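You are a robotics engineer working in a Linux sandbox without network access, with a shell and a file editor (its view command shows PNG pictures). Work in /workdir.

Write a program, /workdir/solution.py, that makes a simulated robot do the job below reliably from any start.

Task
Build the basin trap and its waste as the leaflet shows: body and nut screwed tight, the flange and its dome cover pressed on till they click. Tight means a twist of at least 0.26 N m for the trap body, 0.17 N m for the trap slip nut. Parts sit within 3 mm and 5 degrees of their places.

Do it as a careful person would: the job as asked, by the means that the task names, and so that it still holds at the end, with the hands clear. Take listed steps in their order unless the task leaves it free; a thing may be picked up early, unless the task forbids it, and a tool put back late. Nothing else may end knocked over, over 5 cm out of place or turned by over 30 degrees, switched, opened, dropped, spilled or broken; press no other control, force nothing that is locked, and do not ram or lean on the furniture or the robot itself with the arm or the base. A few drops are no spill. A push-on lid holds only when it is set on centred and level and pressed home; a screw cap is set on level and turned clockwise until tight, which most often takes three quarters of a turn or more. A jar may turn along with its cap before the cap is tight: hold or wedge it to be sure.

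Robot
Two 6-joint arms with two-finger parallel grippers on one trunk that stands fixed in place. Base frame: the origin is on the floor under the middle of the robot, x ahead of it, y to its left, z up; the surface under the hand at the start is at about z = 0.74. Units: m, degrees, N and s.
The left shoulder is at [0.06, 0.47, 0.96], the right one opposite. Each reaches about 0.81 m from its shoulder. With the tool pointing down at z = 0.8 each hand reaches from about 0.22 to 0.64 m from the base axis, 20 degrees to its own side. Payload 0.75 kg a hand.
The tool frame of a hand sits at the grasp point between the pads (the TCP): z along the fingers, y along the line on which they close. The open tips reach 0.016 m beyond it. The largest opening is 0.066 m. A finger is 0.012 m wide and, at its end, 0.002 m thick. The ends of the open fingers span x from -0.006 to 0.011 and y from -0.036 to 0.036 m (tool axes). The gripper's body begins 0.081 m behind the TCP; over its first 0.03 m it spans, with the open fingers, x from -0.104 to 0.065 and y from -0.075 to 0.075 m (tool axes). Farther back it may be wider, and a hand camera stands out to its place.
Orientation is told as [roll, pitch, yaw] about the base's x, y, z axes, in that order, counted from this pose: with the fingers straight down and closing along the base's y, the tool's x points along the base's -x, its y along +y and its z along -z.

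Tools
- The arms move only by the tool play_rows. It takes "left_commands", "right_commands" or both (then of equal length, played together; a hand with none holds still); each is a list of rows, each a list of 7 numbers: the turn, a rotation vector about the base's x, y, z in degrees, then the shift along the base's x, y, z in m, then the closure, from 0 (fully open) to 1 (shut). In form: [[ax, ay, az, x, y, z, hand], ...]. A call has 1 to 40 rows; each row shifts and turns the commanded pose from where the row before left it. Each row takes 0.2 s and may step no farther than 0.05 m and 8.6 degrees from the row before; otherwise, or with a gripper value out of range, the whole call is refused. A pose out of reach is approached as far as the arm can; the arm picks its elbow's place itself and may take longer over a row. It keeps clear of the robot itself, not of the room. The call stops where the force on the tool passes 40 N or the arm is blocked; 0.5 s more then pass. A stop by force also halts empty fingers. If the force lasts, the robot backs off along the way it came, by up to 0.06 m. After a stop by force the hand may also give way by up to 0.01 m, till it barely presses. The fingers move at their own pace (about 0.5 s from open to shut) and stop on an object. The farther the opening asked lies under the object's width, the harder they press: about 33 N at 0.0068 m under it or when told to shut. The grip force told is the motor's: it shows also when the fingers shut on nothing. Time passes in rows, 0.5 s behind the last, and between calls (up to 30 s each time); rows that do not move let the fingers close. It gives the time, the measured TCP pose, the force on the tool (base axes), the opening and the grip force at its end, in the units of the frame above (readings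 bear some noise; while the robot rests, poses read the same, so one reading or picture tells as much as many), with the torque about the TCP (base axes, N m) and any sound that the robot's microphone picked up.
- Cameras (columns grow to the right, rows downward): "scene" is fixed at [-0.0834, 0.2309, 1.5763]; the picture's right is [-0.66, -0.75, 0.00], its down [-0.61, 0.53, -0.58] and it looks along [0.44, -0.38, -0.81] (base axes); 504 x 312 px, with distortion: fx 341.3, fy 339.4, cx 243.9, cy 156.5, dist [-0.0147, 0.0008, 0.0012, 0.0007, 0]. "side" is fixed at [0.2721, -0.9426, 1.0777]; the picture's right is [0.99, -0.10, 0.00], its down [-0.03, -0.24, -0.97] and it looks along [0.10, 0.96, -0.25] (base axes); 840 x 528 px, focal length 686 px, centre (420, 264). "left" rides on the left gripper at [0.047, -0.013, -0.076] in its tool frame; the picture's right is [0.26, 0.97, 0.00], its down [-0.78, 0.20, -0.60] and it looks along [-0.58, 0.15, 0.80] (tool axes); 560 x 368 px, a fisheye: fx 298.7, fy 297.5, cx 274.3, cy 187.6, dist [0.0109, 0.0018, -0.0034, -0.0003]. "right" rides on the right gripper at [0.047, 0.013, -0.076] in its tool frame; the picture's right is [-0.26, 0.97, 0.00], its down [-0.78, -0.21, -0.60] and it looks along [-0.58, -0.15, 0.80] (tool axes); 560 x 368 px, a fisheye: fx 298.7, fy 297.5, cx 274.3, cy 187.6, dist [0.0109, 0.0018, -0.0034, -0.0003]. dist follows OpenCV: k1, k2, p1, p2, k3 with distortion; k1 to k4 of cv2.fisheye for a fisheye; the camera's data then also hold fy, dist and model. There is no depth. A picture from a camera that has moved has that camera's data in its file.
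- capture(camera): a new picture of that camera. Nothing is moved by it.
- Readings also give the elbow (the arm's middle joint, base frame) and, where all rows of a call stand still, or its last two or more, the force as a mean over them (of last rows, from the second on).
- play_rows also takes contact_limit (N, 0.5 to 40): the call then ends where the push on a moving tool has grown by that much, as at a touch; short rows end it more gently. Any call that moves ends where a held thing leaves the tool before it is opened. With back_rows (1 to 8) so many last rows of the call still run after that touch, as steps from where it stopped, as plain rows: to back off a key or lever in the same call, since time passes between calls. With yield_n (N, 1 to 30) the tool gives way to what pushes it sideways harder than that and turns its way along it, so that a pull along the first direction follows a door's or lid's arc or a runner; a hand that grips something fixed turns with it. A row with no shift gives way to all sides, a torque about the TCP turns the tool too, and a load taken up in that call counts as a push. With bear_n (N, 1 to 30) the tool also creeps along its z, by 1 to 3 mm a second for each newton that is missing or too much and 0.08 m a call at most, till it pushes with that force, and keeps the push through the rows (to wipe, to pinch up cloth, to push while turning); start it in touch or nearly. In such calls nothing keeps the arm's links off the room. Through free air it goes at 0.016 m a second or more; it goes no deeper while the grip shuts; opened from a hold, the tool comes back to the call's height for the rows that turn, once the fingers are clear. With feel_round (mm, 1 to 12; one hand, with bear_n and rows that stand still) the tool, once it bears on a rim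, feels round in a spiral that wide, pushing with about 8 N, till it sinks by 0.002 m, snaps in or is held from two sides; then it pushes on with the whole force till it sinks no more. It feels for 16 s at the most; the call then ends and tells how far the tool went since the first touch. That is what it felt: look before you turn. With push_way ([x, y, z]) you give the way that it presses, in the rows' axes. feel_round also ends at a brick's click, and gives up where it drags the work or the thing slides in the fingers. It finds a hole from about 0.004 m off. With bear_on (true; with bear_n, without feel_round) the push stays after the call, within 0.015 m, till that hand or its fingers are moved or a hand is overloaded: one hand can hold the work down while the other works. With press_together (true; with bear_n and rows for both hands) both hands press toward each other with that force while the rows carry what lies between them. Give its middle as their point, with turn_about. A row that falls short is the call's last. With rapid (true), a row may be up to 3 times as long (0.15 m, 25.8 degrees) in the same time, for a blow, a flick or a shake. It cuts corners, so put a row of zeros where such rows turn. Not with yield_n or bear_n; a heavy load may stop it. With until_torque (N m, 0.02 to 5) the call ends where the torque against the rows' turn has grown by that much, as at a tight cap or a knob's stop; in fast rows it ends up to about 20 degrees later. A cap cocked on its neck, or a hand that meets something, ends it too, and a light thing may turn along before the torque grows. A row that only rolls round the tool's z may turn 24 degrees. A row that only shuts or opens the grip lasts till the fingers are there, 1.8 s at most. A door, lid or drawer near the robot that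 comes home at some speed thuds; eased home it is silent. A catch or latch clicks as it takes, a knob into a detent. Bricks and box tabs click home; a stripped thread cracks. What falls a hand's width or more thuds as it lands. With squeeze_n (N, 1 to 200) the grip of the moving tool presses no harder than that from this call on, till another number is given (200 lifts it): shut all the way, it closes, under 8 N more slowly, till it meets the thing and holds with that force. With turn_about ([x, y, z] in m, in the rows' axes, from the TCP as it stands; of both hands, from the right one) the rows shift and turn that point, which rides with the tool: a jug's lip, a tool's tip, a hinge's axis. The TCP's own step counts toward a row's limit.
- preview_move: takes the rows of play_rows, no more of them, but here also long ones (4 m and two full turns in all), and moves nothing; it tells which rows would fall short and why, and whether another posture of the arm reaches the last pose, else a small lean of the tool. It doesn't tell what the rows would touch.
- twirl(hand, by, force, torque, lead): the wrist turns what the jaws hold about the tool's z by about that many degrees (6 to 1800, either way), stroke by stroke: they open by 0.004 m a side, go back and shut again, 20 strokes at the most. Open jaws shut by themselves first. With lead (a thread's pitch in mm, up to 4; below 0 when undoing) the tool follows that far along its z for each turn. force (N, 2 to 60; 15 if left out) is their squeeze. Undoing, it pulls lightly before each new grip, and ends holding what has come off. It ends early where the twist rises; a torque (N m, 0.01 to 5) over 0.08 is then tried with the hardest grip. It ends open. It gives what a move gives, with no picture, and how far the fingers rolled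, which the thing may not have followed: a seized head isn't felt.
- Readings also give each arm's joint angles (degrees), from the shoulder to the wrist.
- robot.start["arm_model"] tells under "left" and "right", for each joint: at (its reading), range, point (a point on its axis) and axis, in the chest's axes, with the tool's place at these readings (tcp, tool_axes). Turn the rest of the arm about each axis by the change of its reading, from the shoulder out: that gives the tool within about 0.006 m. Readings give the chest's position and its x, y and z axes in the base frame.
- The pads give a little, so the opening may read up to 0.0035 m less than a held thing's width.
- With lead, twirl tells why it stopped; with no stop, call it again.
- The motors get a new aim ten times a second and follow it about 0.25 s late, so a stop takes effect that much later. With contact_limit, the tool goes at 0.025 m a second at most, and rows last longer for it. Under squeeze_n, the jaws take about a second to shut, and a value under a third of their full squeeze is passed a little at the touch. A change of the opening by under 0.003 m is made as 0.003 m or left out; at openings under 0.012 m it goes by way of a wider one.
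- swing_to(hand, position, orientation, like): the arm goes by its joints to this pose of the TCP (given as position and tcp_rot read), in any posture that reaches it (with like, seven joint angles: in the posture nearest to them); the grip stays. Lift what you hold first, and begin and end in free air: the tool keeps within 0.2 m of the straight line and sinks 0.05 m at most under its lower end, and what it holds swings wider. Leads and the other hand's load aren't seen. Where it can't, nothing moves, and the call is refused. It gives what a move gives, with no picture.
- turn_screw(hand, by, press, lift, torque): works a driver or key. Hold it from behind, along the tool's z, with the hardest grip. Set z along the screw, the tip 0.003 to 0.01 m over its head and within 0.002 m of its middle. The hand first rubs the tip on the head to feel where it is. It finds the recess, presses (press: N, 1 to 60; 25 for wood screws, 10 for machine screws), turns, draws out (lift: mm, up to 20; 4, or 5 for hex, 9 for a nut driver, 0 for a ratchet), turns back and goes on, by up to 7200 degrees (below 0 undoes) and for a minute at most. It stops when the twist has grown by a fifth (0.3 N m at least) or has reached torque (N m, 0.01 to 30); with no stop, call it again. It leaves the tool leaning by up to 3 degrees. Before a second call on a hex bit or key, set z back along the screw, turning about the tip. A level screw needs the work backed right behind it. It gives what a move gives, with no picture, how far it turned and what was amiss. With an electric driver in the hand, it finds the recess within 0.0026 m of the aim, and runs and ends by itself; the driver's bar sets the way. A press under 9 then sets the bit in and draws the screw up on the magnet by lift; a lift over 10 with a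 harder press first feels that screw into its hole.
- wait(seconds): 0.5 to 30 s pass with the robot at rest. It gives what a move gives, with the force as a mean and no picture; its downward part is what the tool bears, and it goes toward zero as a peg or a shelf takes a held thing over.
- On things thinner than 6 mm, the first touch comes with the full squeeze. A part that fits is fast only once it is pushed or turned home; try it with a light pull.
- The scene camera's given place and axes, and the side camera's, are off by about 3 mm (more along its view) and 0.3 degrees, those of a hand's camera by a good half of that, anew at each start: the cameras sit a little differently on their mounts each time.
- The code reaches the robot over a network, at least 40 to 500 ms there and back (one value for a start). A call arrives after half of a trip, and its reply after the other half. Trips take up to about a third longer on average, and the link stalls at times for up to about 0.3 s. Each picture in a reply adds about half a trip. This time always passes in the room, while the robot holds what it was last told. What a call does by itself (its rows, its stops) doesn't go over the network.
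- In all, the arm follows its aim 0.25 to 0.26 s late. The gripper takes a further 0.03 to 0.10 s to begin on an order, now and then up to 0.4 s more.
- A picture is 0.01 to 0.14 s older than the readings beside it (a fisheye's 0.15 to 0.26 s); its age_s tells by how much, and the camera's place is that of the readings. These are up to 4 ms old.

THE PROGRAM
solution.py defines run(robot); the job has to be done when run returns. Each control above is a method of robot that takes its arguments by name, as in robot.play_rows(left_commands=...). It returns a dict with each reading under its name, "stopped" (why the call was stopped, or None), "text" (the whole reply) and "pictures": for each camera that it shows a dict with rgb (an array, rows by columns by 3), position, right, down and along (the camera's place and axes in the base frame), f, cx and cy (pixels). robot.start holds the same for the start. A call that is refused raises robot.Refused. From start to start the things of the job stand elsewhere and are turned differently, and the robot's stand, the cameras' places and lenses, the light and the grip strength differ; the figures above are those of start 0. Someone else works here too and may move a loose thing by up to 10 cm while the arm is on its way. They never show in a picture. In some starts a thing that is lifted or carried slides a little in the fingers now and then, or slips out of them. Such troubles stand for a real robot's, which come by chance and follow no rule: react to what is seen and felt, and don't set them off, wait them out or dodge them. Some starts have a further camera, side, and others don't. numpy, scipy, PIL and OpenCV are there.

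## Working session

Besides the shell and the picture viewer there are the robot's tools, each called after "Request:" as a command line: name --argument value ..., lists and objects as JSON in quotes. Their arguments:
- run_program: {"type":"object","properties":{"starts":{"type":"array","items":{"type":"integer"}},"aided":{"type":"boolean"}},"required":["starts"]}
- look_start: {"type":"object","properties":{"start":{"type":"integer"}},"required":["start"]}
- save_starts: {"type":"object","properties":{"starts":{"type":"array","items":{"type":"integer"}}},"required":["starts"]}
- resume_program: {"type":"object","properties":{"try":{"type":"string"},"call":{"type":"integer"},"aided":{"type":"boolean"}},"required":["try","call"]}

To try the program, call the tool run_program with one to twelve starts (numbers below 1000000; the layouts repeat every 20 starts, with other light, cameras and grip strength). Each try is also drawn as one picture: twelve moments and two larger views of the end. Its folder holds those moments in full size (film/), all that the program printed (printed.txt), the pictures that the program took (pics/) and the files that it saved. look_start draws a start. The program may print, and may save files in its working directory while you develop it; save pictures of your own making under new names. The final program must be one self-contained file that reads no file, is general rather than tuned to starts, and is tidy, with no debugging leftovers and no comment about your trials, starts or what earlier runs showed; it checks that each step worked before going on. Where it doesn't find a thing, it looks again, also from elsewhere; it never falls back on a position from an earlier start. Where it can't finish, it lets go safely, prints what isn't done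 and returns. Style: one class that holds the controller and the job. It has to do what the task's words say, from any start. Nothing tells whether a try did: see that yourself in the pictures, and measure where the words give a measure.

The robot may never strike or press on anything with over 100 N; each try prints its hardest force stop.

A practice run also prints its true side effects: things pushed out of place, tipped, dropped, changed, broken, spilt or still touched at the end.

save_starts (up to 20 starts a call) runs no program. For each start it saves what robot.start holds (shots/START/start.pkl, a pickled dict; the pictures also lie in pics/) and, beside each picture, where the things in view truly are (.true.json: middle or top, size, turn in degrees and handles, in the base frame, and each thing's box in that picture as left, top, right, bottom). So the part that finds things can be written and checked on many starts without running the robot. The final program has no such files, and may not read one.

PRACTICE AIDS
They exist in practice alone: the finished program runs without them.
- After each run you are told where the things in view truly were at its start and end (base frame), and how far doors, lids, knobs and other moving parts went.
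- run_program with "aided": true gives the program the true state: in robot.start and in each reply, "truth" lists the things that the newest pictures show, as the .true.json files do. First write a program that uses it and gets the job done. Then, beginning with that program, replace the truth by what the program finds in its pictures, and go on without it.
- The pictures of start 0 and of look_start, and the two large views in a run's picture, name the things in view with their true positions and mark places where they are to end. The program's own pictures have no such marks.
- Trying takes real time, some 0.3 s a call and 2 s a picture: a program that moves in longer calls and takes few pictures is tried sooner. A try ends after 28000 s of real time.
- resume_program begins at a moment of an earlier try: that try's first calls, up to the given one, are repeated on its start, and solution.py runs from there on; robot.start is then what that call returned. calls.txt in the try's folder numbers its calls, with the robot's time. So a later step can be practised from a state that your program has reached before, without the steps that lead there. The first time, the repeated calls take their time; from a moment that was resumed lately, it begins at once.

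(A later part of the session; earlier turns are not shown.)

```bash
cd /workdir && for s in 42 44 54 60; do echo == $s; grep -E "stroke" runs/036_start$s/printed.txt | sed 's/\/z[0-9.]*//g' | cut -c1-230; done
```

```text
== 42
[546 1240s] stroke left q5 156..-160 20:0.02/0.2 20:0.02/0.1 20:-0.02/0.2 20:0.02/0.1 20:0.02/0.1 20:0.03/0.0 20:-0.06/0.4
[564 1279s] stroke left q5 155..-160 20:0.04/0.4 20:0.08/0.3 20:0.07/0.0 20:0.10/0.4 20:0.05/0.2 20:0.04/0.1 20:0.03/0.3
[582 1318s] stroke left q5 155..-160 20:0.07/0.1 20:0.01/0.1 20:0.03/0.4 20:0.05/0.4 20:0.03/0.7 20:-0.01/0.5 20:0.02/0.6
[607 1369s] stroke left q5 155..-153 20:0.01/0.4 20:0.04/0.3 20:0.05/0.0 20:0.14/0.2 28:0.23/0.7 30:0.30/0.9 32:0.33/0.8 32:0.10/0.1 20:0.24/0.3 28:0.29/0.6 30:0.20/0.8 32:0.31/1.2
[628 1410s] stroke left q5 155..-39 20:0.11/0.3 20:0.11/0.4 20:0.16/0.5 28:0.30/1.2 30:0.34/0.9 30:0.24/1.0 32:0.22/1.2 34:0.34/1.0
[872 1907s] stroke left q5 155..-159 20:-0.04/0.0 20:0.03/0.0 20:0.01/0.1 20:0.04/0.0 20:-0.01/0.0 20:0.03/0.1 20:0.01/0.1
[891 1949s] stroke left q5 155..-159 20:0.01/0.4 20:0.03/0.2 20:0.02/0.0 20:0.02/0.1 20:0.03/0.1 20:-0.02/0.3 20:0.02/0.2
[909 1988s] stroke left q5 155..-159 20:-0.02/0.3 20:0.00/0.4 20:0.04/0.1 20:0.03/0.0 20:0.06/0.2 20:0.05/0.1 20:-0.01/0.3
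[928 2030s] stroke left q5 155..-159 20:0.04/0.1 20:0.04/0.3 20:0.05/0.1 20:0.04/0.1 20:0.08/0.1 20:0.12/0.2 20:0.18/0.3
[946 2067s] stroke left q5 155..-35 20:0.10/0.3 20:0.23/0.5 20:0.12/0.6 20:0.21/0.6 28:0.26/1.2
== 44
[254 598s] stroke right q5 -152..160 20:0.05/0.2 20:0.03/0.2 20:0.08/0.2 20:0.00/0.0 20:-0.02/0.2 20:0.01/0.2 20:0.03/0.3
[274 644s] stroke right q5 -162..152 20:0.03/0.3 20:0.04/0.2 20:0.01/0.3 20:0.05/0.4 20:0.07/0.3 20:0.04/0.6 20:0.06/0.5
[294 689s] stroke right q5 -152..160 20:0.08/0.3 20:0.00/0.1 20:0.04/0.5 20:0.01/0.1 20:-0.02/0.3 20:0.01/0.3 20:0.03/0.3
[318 742s] stroke right q5 -152..156 20:0.00/0.1 20:0.03/0.2 20:0.03/0.2 20:0.09/0.8 20:0.13/0.9 28:0.16/1.2 30:0.24/1.1 32:0.29/1.5 34:0.22/1.1 36:0.26/1.2 38:0.34/1.8 38:0.26/1.4
[337 780s] stroke right q5 -162..-58 20:0.18/0.8 28:0.17/1.1 30:0.25/1.5 32:0.35/1.5 32:0.29/1.3 34:0.33/1.4
[539 1219s] stroke right q5 -162..153 20:0.03/0.2 20:0.01/0.4 20:0.04/0.1 20:0.02/0.3 20:0.06/0.3 20:0.01/0.4 20:0.05/0.3
[559 1265s] stroke right q5 -162..153 20:0.03/0.2 20:0.01/0.1 20:0.05/0.2 20:0.02/0.0 20:0.06/0.2 20:0.05/0.1 20:0.05/0.2
[578 1309s] stroke right q5 -162..153 20:0.04/0.2 20:-0.01/0.3 20:0.05/0.3 20:0.04/0.4 20:0.03/0.3 20:0.04/0.4 20:0.02/0.1
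[599 1356s] stroke right q5 -162..160 20:0.03/0.0 20:0.06/0.1 20:0.06/0.1 20:0.15/0.3 28:0.13/0.0 20:0.12/0.1 20:0.12/0.1 20:0.08/0.1
[622 1407s] stroke right q5 -162..145 20:0.16/0.5 28:0.05/0.2 20:0.21/0.5 28:0.20/0.5 30:0.19/0.5 32:0.24/0.3 34:0.12/0.2 20:0.15/0.1 20:0.14/0.2 20:0.19/0.3 28:0.29/0.7 28:0.29/0.7
== 54
[407 1063s] stroke right q5 -157..158 20:0.03/0.5 20:0.05/0.3 20:0.06/0.3 20:0.06/0.6 20:0.06/0.4 20:0.06/0.2 20:0.08/0.1
[427 1110s] stroke right q5 -156..159 20:0.04/0.1 20:0.04/0.1 20:0.02/0.0 20:0.00/0.2 20:0.02/0.3 20:0.04/0.0 20:-0.02/0.1
[447 1156s] stroke right q5 -156..158 20:0.08/0.0 20:0.06/0.2 20:0.05/0.2 20:0.05/0.2 20:0.07/0.1 20:0.07/0.0 20:0.10/0.2
[468 1204s] stroke right q5 -156..160 20:0.01/0.2 20:0.07/0.5 20:0.00/0.4 20:0.08/0.4 20:0.17/0.8 28:0.12/0.4 20:0.10/0.5 20:0.09/0.8
[487 1244s] stroke right q5 -156..-41 20:0.22/1.2 28:0.18/1.5 30:0.27/1.2 32:0.23/1.3 34:0.29/1.6 36:0.29/1.5 38:0.33/1.8
[507 1283s] stroke right q5 -155..5 20:0.13/1.0 20:0.24/1.4 28:0.20/1.3 30:0.20/1.2 32:0.26/1.4 34:0.28/1.7 36:0.31/1.9 38:0.31/1.6
[525 1318s] stroke right q5 -156..-52 20:0.19/0.9 28:0.22/1.2 30:0.30/1.6 32:0.27/1.6 34:0.37/2.0 34:0.36/1.8
[915 2105s] stroke right q5 -155..160 20:-0.03/0.1 20:0.02/0.3 20:-0.01/0.1 20:0.11/0.5 20:0.03/0.2 20:0.03/0.2 20:0.03/0.4
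[935 2152s] stroke right q5 -155..160 20:0.03/0.5 20:0.06/0.2 20:0.06/0.1 20:0.06/0.5 20:0.01/0.5 20:0.05/0.5 20:0.04/0.4
[955 2199s] stroke right q5 -155..159 20:0.04/0.3 20:0.00/0.2 20:0.04/0.3 20:0.03/0.3 20:0.05/0.3 20:0.08/0.7 20:0.07/0.5
[978 2250s] stroke right q5 -155..128 20:0.00/0.4 20:0.05/0.3 20:0.06/0.5 20:0.11/0.6 20:0.16/0.7 28:0.19/0.8 30:0.19/1.0 32:0.17/0.8 34:0.28/1.5 34:0.25/1.4
== 60
[281 598s] stroke right q5 -159..155 20:0.01/0.7 20:0.00/0.2 20:0.02/0.5 20:0.05/0.4 20:0.02/0.6 20:0.02/0.3 20:0.05/0.7
[301 641s] stroke right q5 -154..160 20:0.03/0.1 20:0.07/0.7 20:0.07/0.2 20:0.03/0.5 20:0.05/0.0 20:0.06/0.2 20:0.04/0.4
[321 684s] stroke right q5 -154..160 20:0.08/0.1 20:-0.03/0.1 20:0.03/0.3 20:0.02/0.1 20:0.05/0.2 20:0.01/0.3 20:0.06/0.2
[342 726s] stroke right q5 -154..96 20:0.09/0.3 20:0.05/0.6 20:0.05/0.3 20:0.20/0.6 28:0.17/0.7 30:0.17/0.6 32:0.25/1.1 34:0.30/1.4 36:0.40/1.6 36:0.38/1.4
[563 1148s] stroke left q5 156..-158 20:0.07/0.4 20:-0.02/0.2 20:-0.01/0.1 20:0.02/0.2 20:0.05/0.4 20:0.04/0.4 20:0.05/0.5
[583 1191s] stroke left q5 156..-159 20:-0.01/0.0 20:0.01/0.1 20:0.01/0.2 20:0.01/0.2 20:0.02/0.0 20:0.04/0.1 20:-0.01/0.1
[603 1233s] stroke left q5 156..-158 20:0.01/0.5 20:0.02/0.1 20:0.05/0.4 20:0.04/0.1 20:0.02/0.1 20:0.01/0.3 20:0.05/0.4
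[624 1276s] stroke left q5 156..-104 20:0.03/0.2 20:0.03/0.4 20:0.07/0.6 20:0.11/0.7 20:0.18/0.7 28:0.20/1.1 30:0.29/1.3 30:0.24/1.2
```

```bash
cd /workdir && grep -E "pipe" runs/036_start49/printed.txt | cut -c1-200 | head -24; echo; sed -n '/=== STEP flange/,/=== STEP basket/p' runs/036_start54/printed.txt | grep -v -E "checkpoint|settled|stock [bswrnpd]|hold " | cut -c1-190 | head -60
```

```text
[50 125s] stock pipe at [167.6, 264.4, 7.9] tilt 89.8  | true mid [216.0, 283.0, 7.0] tilt 90 z [-12.0, 27.0]
checkpoint 04_pipe call 296
[296 648s] === STEP pipe
[299 666s] plan pipe 24 places -> None cpu 0.0
[300 668s] plan pipe 120 places -> None cpu 0.3
[300 668s] plan pipe 65 places -> None cpu 0.2
[300 668s] SETBACK no hand can take the pipe ['work', 'carry_on', 'build_in', 'build_in', 'mount', 'fetch', 'restage']
Setback: no hand can take the pipe
[324 738s] stock pipe at [-110.4, 55.8, 83.4] tilt 1.9  | true mid [216.0, 283.0, 7.0] tilt 90 z [-12.0, 27.0]
checkpoint 05_pipe call 324
[324 738s] === STEP pipe
[327 756s] inspect pipe at [-114.1, 61.6, 117.6] tilt 4.6 (0.094, True) stack moved [-0.4, 0.8] agree 0.16  | true mid [216.0, 283.0, 7.0] tilt 90 z [-12.0, 27.0]
[352 812s] inspect pipe at [-112.5, 56.6, 103.9] tilt 0.6 (0.1, True) stack moved [1.5, -0.7] agree 0.13  | true mid [216.0, 283.0, 7.0] tilt 90 z [-12.0, 27.0]
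[380 877s] inspect pipe at [-114.2, 57.9, 108.0] tilt 2.8 (0.085, True) stack moved [0.4, 0.4] agree 0.18  | true mid [216.0, 283.0, 7.0] tilt 90 z [-12.0, 27.0]
[413 950s] inspect pipe at [-111.9, 56.4, 100.5] tilt 1.1 (0.094, True) stack moved [-0.2, 0.0] agree 0.14  | true mid [216.0, 283.0, 7.0] tilt 90 z [-12.0, 27.0]
[439 1011s] SETBACK the pipe would not go home ['work', 'work', 'carry_on', 'build_in', 'build_in', 'seat']
Setback: the pipe would not go home
[467 1085s] stock pipe at [-112.4, 63.4, 86.4] tilt 5.8  | true mid [216.0, 283.0, 7.0] tilt 90 z [-12.0, 27.0]
checkpoint 06_pipe call 467
[467 1085s] === STEP pipe
[470 1105s] inspect pipe at [-113.9, 60.9, 115.9] tilt 4.7 (0.089, True) stack moved [0.4, -0.6] agree 0.16  | true mid [216.0, 283.0, 7.0] tilt 90 z [-12.0, 27.0]
[497 1164s] inspect pipe at [-111.4, 56.7, 98.1] tilt 0.2 (0.108, True) stack moved [0.6, -0.5] agree 0.17  | true mid [216.0, 283.0, 7.0] tilt 90 z [-12.0, 27.0]
[525 1229s] inspect pipe at [-113.8, 57.1, 105.7] tilt 1.8 (0.103, True) stack moved [0.0, 0.1] agree 0.21  | true mid [216.0, 283.0, 7.0] tilt 90 z [-12.0, 27.0]
[551 1290s] inspect pipe at [-111.2, 56.6, 101.0] tilt 1.5 (0.085, True) stack moved [0.5, -0.4] agree 0.14  | true mid [216.0, 283.0, 7.0] tilt 90 z [-12.0, 27.0]

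[984 2263s] === STEP flange
[986 2279s] plan flange 24 places -> ('right', 'slant 0', 'lean 0', 'cost 4', [14.0, 44.0, 74.0, 2.0, 63.0, -4.0]) cpu 0.3
[989 2284s] refit flange at [62.0, -298.7, -8.0] tilt 0.0 moved [1.2, 0.3, -0.1] (0.155, True)  | true mid [61.0, -298.0, 15.0] tilt 0 z [-8.0, 38.0]
[992 2290s] refit flange at [61.1, -298.0, -8.0] tilt 0.0 moved [-0.9, 0.7, 0.0] (0.177, True)  | true mid [61.0, -298.0, 15.0] tilt 0 z [-8.0, 38.0]
[999 2302s] closed gap 57.7
[1002 2310s] brought to [-123.3, -21.8, 157.0] q [52. 34. 55.  3. 93. -5.]
[1006 2318s] sight: off axis [-2.5, -0.4] z 185.3 tilt [-0.   0.1] base tilt [ 0.7 -0.1] stack moved [0.3, -0.3] agree 0.17
[1010 2323s] sight: off axis [2.0, -0.2] z 176.8 tilt [-0.4 -0.5] base tilt [0.7 0.2] stack moved [-0.1, 0.3] agree 0.16
[1022 2346s]   dipped in 11 off [-0.1, -0.6, -3.7] F [-0.3, -0.7, -2.1]
[1025 2353s]   lowered: left [1.4, 0.1, 0.0] in 3 push 0.0 F [0.8, 0.5, 2.1]
[1027 2353s] sight: off axis [2.0, -1.0] z 158.7 tilt [1.1 0. ] base tilt [-1.1  0.4] stack moved [0.3, -0.0] agree 0.14
[1031 2358s] sight: off axis [-0.5, 3.4] z 175.7 tilt [-1.4 -0.8] base tilt [ 0.5 -0.1] stack moved [-0.4, -0.2] agree 0.15
[1037 2371s]   dipped in 5 off [0.3, -0.0, -1.5] F [0.6, 1.2, -0.9]
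[1040 2377s]   lowered: left [0.5, 0.5, 0.5] in 3 push 0.0 F [2.0, 3.1, 0.9]
[1042 2377s] sight: off axis [5.0, -0.6] z 156.6 tilt [-1.3  0.4] base tilt [-1.   0.7] stack moved [-0.1, 0.2] agree 0.13
[1046 2383s] sight: off axis [-2.6, 2.2] z 180.7 tilt [ 0.1 -0.7] base tilt [ 0.6 -0. ] stack moved [0.2, 0.2] agree 0.13
[1056 2402s]   dipped in 8 off [-0.6, -0.7, -1.8] F [-3.5, -4.4, -3.2]
[1059 2409s]   lowered: left [0.9, 0.2, 0.2] in 3 push 0.0 F [-0.4, -1.4, -2.6]
[1061 2409s] sight: off axis [4.2, 0.5] z 157.4 tilt [-0.6 -0.4] base tilt [-0.7 -0.4] stack moved [0.2, -0.2] agree 0.13
[1065 2415s] sight: off axis [-2.1, 1.5] z 178.7 tilt [-0.4 -0.4] base tilt [ 1.1 -0.4] stack moved [-0.0, -0.0] agree 0.12
[1075 2434s]   dipped in 7 off [-0.2, -0.6, -4.5] F [2.9, 2.6, -1.1]
[1077 2439s]   lowered: left [0.8, -0.0, -0.3] in 2 push 0.0 F [4.8, 4.5, 4.7]
[1079 2439s] sight: off axis [4.4, -0.5] z 157.1 tilt [-0.2 -0. ] base tilt [-0.4  0.2] stack moved [0.1, -0.0] agree 0.12
[1083 2444s] sight: off axis [-1.9, 1.2] z 173.6 tilt [-1.4  0.1] base tilt [ 0.4 -0.1] stack moved [-0.1, 0.3] agree 0.11
[1094 2466s]   dipped in 8 off [1.0, -0.1, 0.4] F [0.4, 1.7, 2.7]
[1098 2474s]   lowered: left [-0.6, 0.6, -2.7] in 4 push 3.0 F [1.3, 2.6, -0.3]
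[1100 2474s] sight: off axis [1.7, -0.8] z 157.9 tilt [-1.  -0.9] base tilt [-0.4  0.8] stack moved [0.2, 0.2] agree 0.13
[1107 2484s] inspect flange at [-126.9, -21.1, 158.0] tilt 4.9 (0.108, True) stack moved [-0.4, 0.7] agree 0.07  | true mid [-123.0, -21.0, 179.0] tilt 0 z [156.0, 202.0]
[1107 2484s]   proud 3.8
[1126 2533s]   dipped in 11 off [-0.8, -1.6, -1.5] F [-3.4, -4.2, -1.6]
   [1131] SOUND ['heard: snap']
[1131 2545s]   lowered: left [0.1, -0.7, 5.1] in 5 push 12.0 F [0.5, 0.9, 13.3]
[1137 2557s] inspect flange at [-125.5, -20.3, 156.7] tilt 3.5 (0.119, True) stack moved [0.2, 0.7] agree 0.09  | true mid [-123.0, -21.0, 178.0] tilt 0 z [155.0, 201.0]
[1137 2557s]   proud 2.3
[1156 2605s]   dipped in 11 off [-0.2, -0.9, 0.1] F [4.1, 4.0, 1.5]
[1156 2605s]   lowered: left [-0.1, -0.5, 6.8] in 0 push 0 F [4.1, 4.0, 1.5]
[1162 2616s] inspect flange at [-126.7, -19.3, 160.4] tilt 4.6 (0.087, True) stack moved [-0.5, -0.4] agree 0.11  | true mid [-123.0, -21.0, 178.0] tilt 0 z [155.0, 201.0]
[1162 2616s]   proud 6.2
[1177 2656s]   dipped in 7 off [-0.1, -0.5, -1.5] F [-2.2, -3.7, -2.0]
[1177 2656s]   lowered: left [-0.0, -0.2, 8.9] in 0 push 0 F [-2.2, -3.7, -2.0]
[1183 2670s] inspect flange at [-125.7, -20.2, 156.5] tilt 3.9 (0.153, True) stack moved [0.0, 2.1] agree 0.09  | true mid [-123.0, -21.0, 178.0] tilt 0 z [155.0, 201.0]
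[1183 2670s]   proud 2.2
[1194 2705s]   dipped in 2 off [0.2, 1.0, -0.9] F [-0.7, 0.8, -0.7]
[1194 2705s]   lowered: left [0.3, 1.3, 5.6] in 0 push 0 F [-0.7, 0.8, -0.7]
[1197 2710s] SETBACK the flange would not go home ['work', 'work', 'carry_on', 'build_in', 'build_in', 'seat']
Setback: the flange would not go home
[1225 2790s] doubts [[-124.8, -259.8, 23.7]] found 9
[1230 2816s] doubts [[-133.8, -475.8, 13.6]] found 9
[1230 2816s] === STEP flange
[1230 2816s] SETBACK the flange is not to be seen ['work', 'work', 'carry_on', 'build_in', 'build_in']
Setback: the flange is not to be seen
[1255 2892s] doubts [] found 10
[1255 2892s] stock flange at [-126.4, -17.9, 153.2] tilt 4.2  | true mid [-123.0, -21.0, 178.0] tilt 0 z [155.0, 201.0]
[1255 2892s] === STEP flange
[1258 2906s] inspect flange at [-123.4, -18.2, 156.4] tilt 0.9 (0.172, True) stack moved [2.2, -0.8] agree 0.12  | true mid [-123.0, -21.0, 178.0] tilt 0 z [155.0, 201.0]
[1258 2906s]   proud 1.6
[1258 2906s] === STEP basket
```

View /workdir/runs/036_start49/film.png

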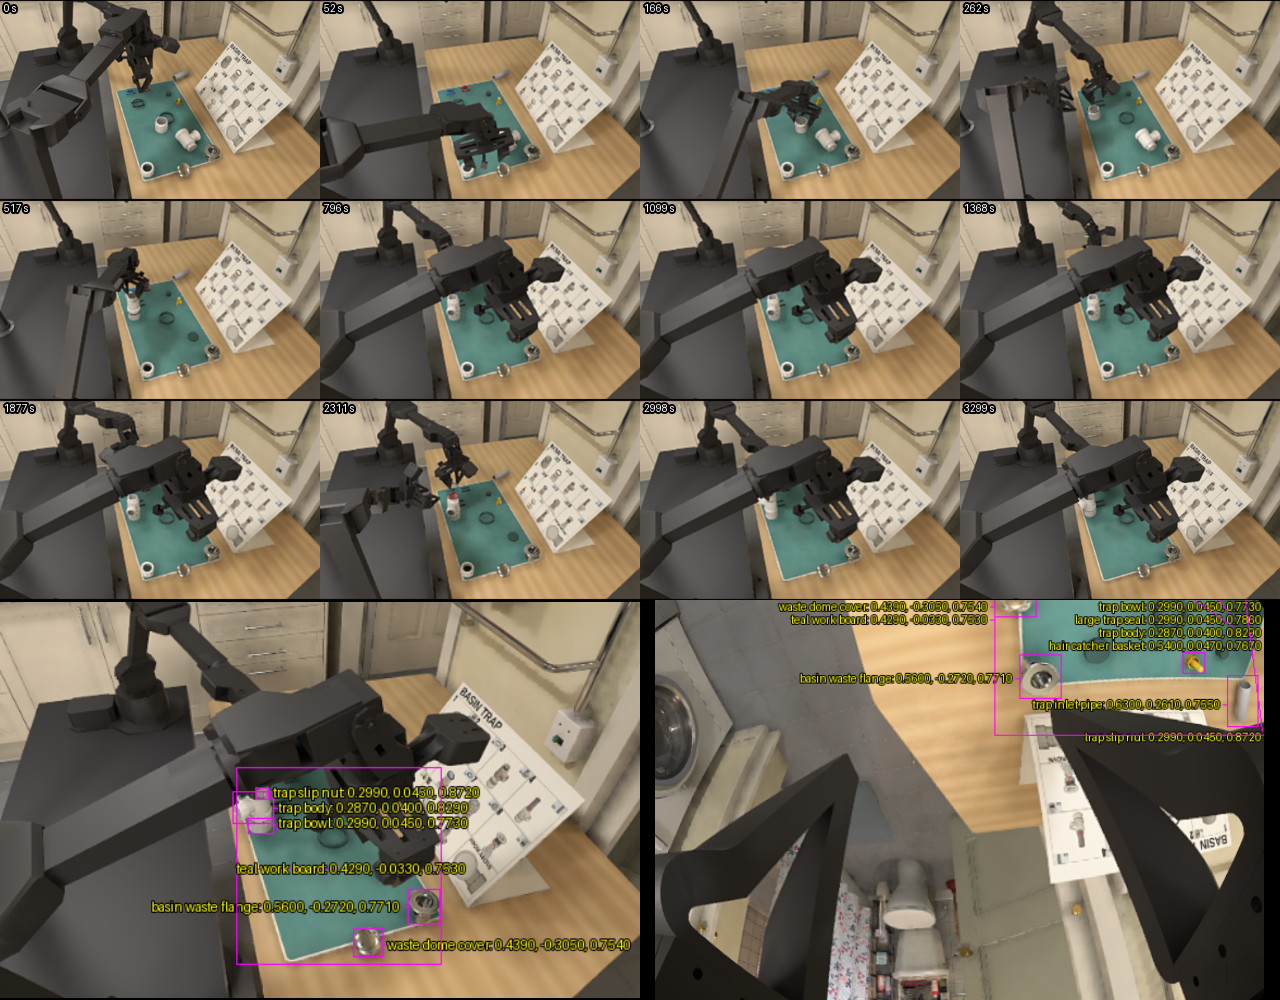

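```bash
cd /workdir && ls && wc -l src/*.py && cat build.py && ls exp dev runs | head -120
```

```text
build.py
dev
exp
pics
runs
shots
solution.py
src
start0
v
  176 src/a_geometry.py
   73 src/b_pictures.py
   77 src/c_calibration.py
  200 src/d_shapes.py
   99 src/e_fitting.py
  221 src/f_finding.py
   69 src/g_recipes.py
  216 src/m_motion.py
  139 src/n_planning.py
  150 src/o_stock.py
  152 src/p_handling.py
  263 src/q_job.py
    4 src/z_run.py
 1839 total
"""python build.py [exp.py [checkpoint.pkl]] -> solution.py"""
import sys,glob,base64,zlib
src=''.join(open(f).read() for f in sorted(glob.glob('/workdir/src/*.py')) if len(sys.argv)==1 or 'z_run' not in f)
if len(sys.argv)>1:
    ck=repr(base64.b85encode(zlib.compress(open(sys.argv[2],'rb').read()))) if len(sys.argv)>2 else 'None'
    src+=open('/workdir/dev/harness.py').read()+'\nCHECKPOINT = '+ck+'\n'+open('/workdir/exp/proto.py').read()*('X_' in open(sys.argv[1]).read())+open(sys.argv[1]).read()
compile(src,'solution.py','exec'); open('/workdir/solution.py','w').write(src); print(len(src.split('\n')),'lines')
dev:
base0.py
calls.py
cam0.py
col.py
det0.py
det1.py
det2.py
det3.py
det4.py
det5.py
det6.py
det7.py
div.py
fit0.py
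fit1.py
fric.py
fric2.py
harness.py
k2.py
kin0.py
layouts.py
lib.py
loc0.py
ls.py
meas.py
plot.py
prof.py
rows.py
s1.py
s2.py
s3.py
s4.py
shape.py
show.py
slack.py
stiff.py
sub.py
surv.py
t_cal.py
v1.py
view.py
zoom.py

exp:
e1.py
e10.py
e2.py
e3.py
e4.py
e5.py
e6.py
e7.py
e8.py
e9.py
job.py
proto.py

runs:
002_start1
003_start0
004_start0
005_start0
005_start1
006_start3
007_start3
008_start0
009_start0
010_start0
011_start0
012_start0
013_start0
014_start0
015_start0
016_start0
017_start0
018_start0
019_start0
020_start0
021_start0
022_start0
023_start0
024_start0
025_start0
026_start0
027_start0
028_start20
028_start21
028_start22
028_start23
028_start24
028_start25
028_start26
028_start27
028_start28
028_start29
029_start30
029_start31
029_start32
029_start33
029_start34
029_start35
029_start36
029_start37
029_start38
029_start39
030_start40
030_start47
031_start41
032_start40
032_start47
033_start20
033_start21
034_start21
035_start20
035_start21
036_start42
036_start44
036_start45
036_start49
```

```bash
cd /workdir && cat src/q_job.py
```

```text
    # -------------------------------------------------------------- the job

    def in_the_way(self, site):
        """The loose parts that lie too near a site; the seal is gone before the stack grows."""
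        return [part for part in self.parts_but(*self.stack) if part.name != "bowl" and
                distance_to(site + np.outer([0.005, 0.04], Z), [part]).min() < (0.04 if part.name == "seal" else 0.075)]

    def choose_site(self):
        """The spot of the board where one hand can work upright, the other can help, and little is in the way."""
        bowl = self.parts["bowl"]
        spots = self.board_spots(0.04)
        if bowl.pose[2, 2] > 0.999 and beyond_board(bowl.pose[:3, 3]) < -0.035:
            spots = np.vstack([spots, bowl.pose[:3, 3] * [1, 1, 0]])
        spots = spots[(distance_to(spots + Z * 0.003, self.fixtures) > 0.04) & (self.off_platform(spots) > 0.05)]
        near, far = self.reaches(spots)
        costs = 1500 * np.maximum(near - 0.52, 0) + 1000 * np.maximum(far - 0.56, 0) + 30 * far
        costs += 6 * (np.linalg.norm(spots - bowl.pose[:3, 3], axis=1) > 0.002)
        costs += [7 * len(self.in_the_way(spot)) for spot in spots]
        return spots[costs.argmin()]

    def clear_site(self):
        for _ in range(8):
            for part in self.in_the_way(self.site)[:1]:
                self.restage(part)
        if self.in_the_way(self.site):
            raise Setback("the site could not be cleared")

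    def place_bowl(self, bowl):
        self.site = self.choose_site()
        self.clear_site()
        if np.linalg.norm(bowl.pose[:3, 3] - self.site) > 0.004:
            places = [(0, place) for place in all_round(self.site)]
            self.set_down(self.fetch(bowl, places, 0.02), places)
        if bowl.pose[2, 2] < 0.999:
            raise Setback("the bowl does not stand level")
        self.stack = [bowl]

    def sight(self, arm):
        """See with both hands how the held part lies against the one that it goes onto."""
        part, base = arm.held, self.parts[RECIPES[self.step].onto]
        shots = [self.look(arm), self.look(self.other(arm))]
        self.check_hold(arm, shots[0])
        if self.find_stack(shots) < 0.03:
            raise Setback("the stack is not where it was")
        lean = {"pipe": 2, "flange": 1, "basket": 2}.get(base.name, 0)
        freedom = play_of(base, [1, 1, 0.3], [lean, lean, 0], centre=base.pose[:3, 3])
        others = self.parts_but(part, base)
        seek(base, shots, [part, *others], freedom, 12)
        polish([(part, self.hold_freedom(arm, 0.5)), (base, freedom)], shots, others, MM)
        arm.hold = inverse(shots[0].tool) @ part.pose

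    def mount(self, part):
        """Fetch a part and lower it into or over the stack; return the arm, which still holds it."""
        how, wound = RECIPES[part.name], part.name == "body"
        hover = max(how.meets, self.stack_top())
        rise = hover + 0.014 - how.freed
        arm = self.fetch(part, [(0, place) for place in all_round(self.on_axis(how.freed))], rise, wound)
        self.bring(arm, [(0, place) for place in all_round(self.on_axis(how.freed))], rise, wound)
        self.watch(arm, hover)
        self.sight(arm)
        for miss in [0 * Z, 0 * Z, *circle(6) * 0.6 * MM, *circle(6) * 1.2 * MM]:
            self.settle(arm, self.tool_for(arm, self.on_axis(hover + 0.005)), MM, 2)
            self.sight(arm)
            self.settle(arm, self.tool_for(arm, self.on_axis(how.meets + 0.004) + miss), 1.2 * MM, 3)
            self.dip(arm, carry(arm.hold, Z * (hover - how.meets)), self.on_axis(hover) + miss,
                     min(how.meets - how.freed, 0.004))
            self.lower(arm, self.tool_for(arm, self.on_axis(how.freed) + miss), 9)
            self.sight(arm)
            height = part.pose[2, 3]
            aside = np.linalg.norm(part.pose[:3, 3] - self.on_axis(height))
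            if height < max(how.freed + 0.002, how.meets - 0.006) and aside < (1 if part.name == "seal" else 2) * MM:
                return arm
        raise Setback("the %s would not go on" % part.name)

    def push_home(self, part, across=None):
        """Push a part down the stack with both fingertips, till it clicks or gives no more; return the arm."""
        how, gap = RECIPES[part.name], PUSH_GAP[part.name]
        self.park_both()

        def touching(axes):
            return np.array([PAD_MIDDLE + 0.006 * np.clip(-axes[2, 0] / 0.15, -1, 1) * (gap > 0), 0, TIP])

        def tips_at(height, axes):
            return pose(self.on_axis(height) - axes @ touching(axes), axes)

        top = self.stack_top()
        start = top + 0.005
        tools = [(0.5 * abs(slant) + (0 if across is None else 30 * abs(slanted(around, 0)[:, 1] @ across)),
                  tips_at(start, slanted(around, slant)))
                 for around in range(0, 360, 15) for slant in (-20, -10, 0, 10, 20)]
        push = min(filter(None, (self.easiest(arm, tools, gap, but=self.stack) for arm in self.arms)),
                   key=lambda option: option.cost, default=None)
        if push is None:
            raise Setback("no hand can press on the %s" % part.name)
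        arm, axes = push.arm, push.tool[:3, :3]
        self.travel(arm, push.near[1])
        self.find_stack([self.look(arm)])
        self.set_grip(arm, gap)
        self.settle(arm, tips_at(start, axes), 1.2 * MM, 3)
        self.dip(arm, touching(axes), self.on_axis(top), 0.002)
        most, past = (36, 0.005) if part.name in CLICKING else (30 if part.name == "seal" else 15, 0.5 * MM)
        self.lower(arm, tips_at(how.seat + part.height - past, axes), most, lambda: part.name in self.clicked)
        self.ease(arm)
        self.go(arm, backed(tips_at(start, axes), 0.02))
        self.set_grip(arm, FULL_GAP)
        return arm

    def seat(self, part, arm):
        """Push a part that is on the stack till it is home, turning the hand from one push to the next."""
        across = None
        for _ in range(4):
            proud = self.inspect(arm, part)
            if proud < 1.8 * MM and (part.name not in CLICKING or part.name in self.clicked or across is not None):
                return
            arm = self.push_home(part, across)
            across = self.tool(arm)[:3, 1]
        raise Setback("the %s would not go home" % part.name)

    def take_hold(self, part, arms):
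        """Grip a threaded part from straight above, with the wrist wound back; return the arm."""
        gap = RECIPES[part.name].width + 0.012

        def grip_at(axes):
            return pose(self.stack[0].pose[:3, 3] * [1, 1, 0] + Z * part.pose[2, 3], axes) @ grasp(part.name, 0)

        tools = [(0, shifted(grip_at(turn(Z * yaw)), Z * 0.005)) for yaw in range(0, 360, 10)]
        take = min(filter(None, (self.easiest(arm, tools, gap, wound=True) for arm in arms)),
                   key=lambda option: option.cost, default=None)
        if take is None:
            raise Setback("no hand can turn the %s" % part.name)
        arm = take.arm
        self.set_grip(arm, gap)
        self.travel(arm, take.near[0])
        shot = self.look(arm)
        self.find_stack([shot], 2)
        freedom = play_of(part, [0.5, 0.5, 2], [1, 1, 0])
        seek(part, [shot], self.parts_but(part), freedom, 12)
        polish([(part, freedom)], [shot], self.parts_but(part))
        self.settle(arm, grip_at(take.tool[:3, :3] @ FINGERS_DOWN), 0.6 * MM, 4)
        self.close_on(arm, part)
        return arm

    def stroke(self, arm, part, twists):
        """Turn a gripped part clockwise as far as the wrist goes; tell whether it has come tight.
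        Pressing down keeps the bowl from turning along. The twists felt so far are kept in a list."""
        axis, start = self.stack[0].pose[:3, 3], self.tool(arm)
        start = turned(start, turn_onto(start[:3, 2], -Z), carry(start, Z * TIP))
        done, press, firm = 0, 20, 0
        while firm < 2 and MIRROR[arm.name] * arm.q[5] < 150 and press < 40:
            step = min(45 if press == 20 else 12, 160 - MIRROR[arm.name] * arm.q[5])
            sunk, path = self.tool(arm)[2, 3] - start[2, 3], [arm.q]
            for angle_on in np.linspace(0, step, int(step / 8) + 2)[1:]:
                goal = turned(start, turn(-Z * (done + angle_on)), axis)
                path.append(self.joints(arm, shifted(goal, Z * (sunk - PITCH * angle_on / 360)), path[-1]))
                if path[-1] is None:
                    raise Setback("the hand cannot follow the %s round" % part.name)
            self.steer(arm, path[1:], False, -Z * press)
            done += step
            part.pose = turned(part.pose, turn(-Z * step), axis)
            part.pose[2, 3] = max(part.pose[2, 3] - PITCH * step / 360, RECIPES[part.name].seat)
            twists.append(self.reply[arm.name + "_torque"][2])
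            gained = twists[-1] - np.clip(np.percentile(twists, 25), 0, 0.1)
            if gained > TIGHT[part.name] + 0.04:
                firm += 1
            elif gained > 0.12:
                press = max(press + 2, 28)
            else:
                press = 20
        return firm == 2

    def screw(self, part, arm=None):
        """Screw a part down till it is tight, beginning with the arm that holds it, if one does."""
        twists, arms = [], [arm] if arm else self.arms
        if arm:
            self.park(self.other(arm))
        else:
            self.park_both()
        for _ in range(9):
            arm = arm or self.take_hold(part, arms)
            arm.held, arms = None, [arm]
            tight = self.stroke(arm, part, twists)
            self.let_go(arm, RECIPES[part.name].width + 0.012, 0.04 if tight else 0.006)
            if tight:
                if self.inspect(arm, part) > 2 * MM:
                    raise Setback("the %s is stiff, but not home" % part.name)
                return
            arm = None
        raise Setback("the %s would not come tight" % part.name)

    def build_in(self, name):
        """Do one step of the leaflet, from however far it has got."""
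        if name not in self.parts:
            raise Setback("the %s is not to be seen" % name)
        part, arm = self.parts[name], self.arms[1]
        if name == "bowl":
            return self.place_bowl(part)
        self.site = self.stack[0].pose[:3, 3] * [1, 1, 0]
        if part is not self.stack[-1]:
            arm = self.mount(part)
            self.stack.append(part)
            if name == "body":
                return self.screw(part, arm)
            self.let_go(arm, opening_for(name))
            self.set_grip(arm, FULL_GAP)
        if name in TIGHT:
            self.inspect(arm, part)
            self.screw(part)
        else:
            self.seat(part, arm)
        part.pose = pose(self.on_axis(RECIPES[name].seat), turn(Z * bearing(part.pose[:3, 0])))
        return None

    def free_hand(self, arm):
        """Put down what a hand holds, or let it go where it is already on the stack; then draw back."""
        part = arm.held
        if part and not grips(arm, part):
            del self.parts[part.name]
        elif part and not (self.stack and distance_to(part.pose[None, :3, 3], self.stack)[0] < -4 * MM):
            self.steer(arm, self.way_up(arm, arm.q, 0.02) or [arm.q])
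            self.set_down(arm, [(0, arm.source)] + self.upright_places(part) + self.lying_places(part))
        arm.held = None
        if np.abs(arm.q - HOME).max() > 3:
            self.ease(arm)
            self.set_grip(arm, min(arm.gap + 0.009, FULL_GAP))
            self.steer(arm, self.way_up(arm, arm.q, 0, 0.03) or [arm.q])
        self.set_grip(arm, FULL_GAP)
        self.park(arm)

    def free_hands(self):
        """Empty both hands and send them home, first the one that only looks on."""
        for arm in sorted(self.arms, key=lambda arm: (arm.held is not None, -self.clearance(arm, arm.q))):
            self.free_hand(arm)

    def work(self):
        """Find the things and do the steps that are left."""
        if self.leaflet is None:
            shots = self.survey()
            self.leaflet = find_leaflet(shots)
            self.take_stock(shots)
        else:
            self.free_hands()
            self.take_stock()
        self.carry_on()

    def carry_on(self):
        for self.step in RECIPES:
            if self.step not in self.done:
                self.build_in(self.step)
                self.done.append(self.step)
        self.park_both()

    def build(self):
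        """Do the job, starting afresh from a look round after each setback."""
        for _ in range(12):
            try:
                return self.work()
            except (Setback, self.robot.Refused) as setback:
                print("Setback:", setback)
        with suppress(Setback, self.robot.Refused):
            self.free_hands()
        print("Not done:", ", ".join(name for name in RECIPES if name not in self.done))
        return None
```

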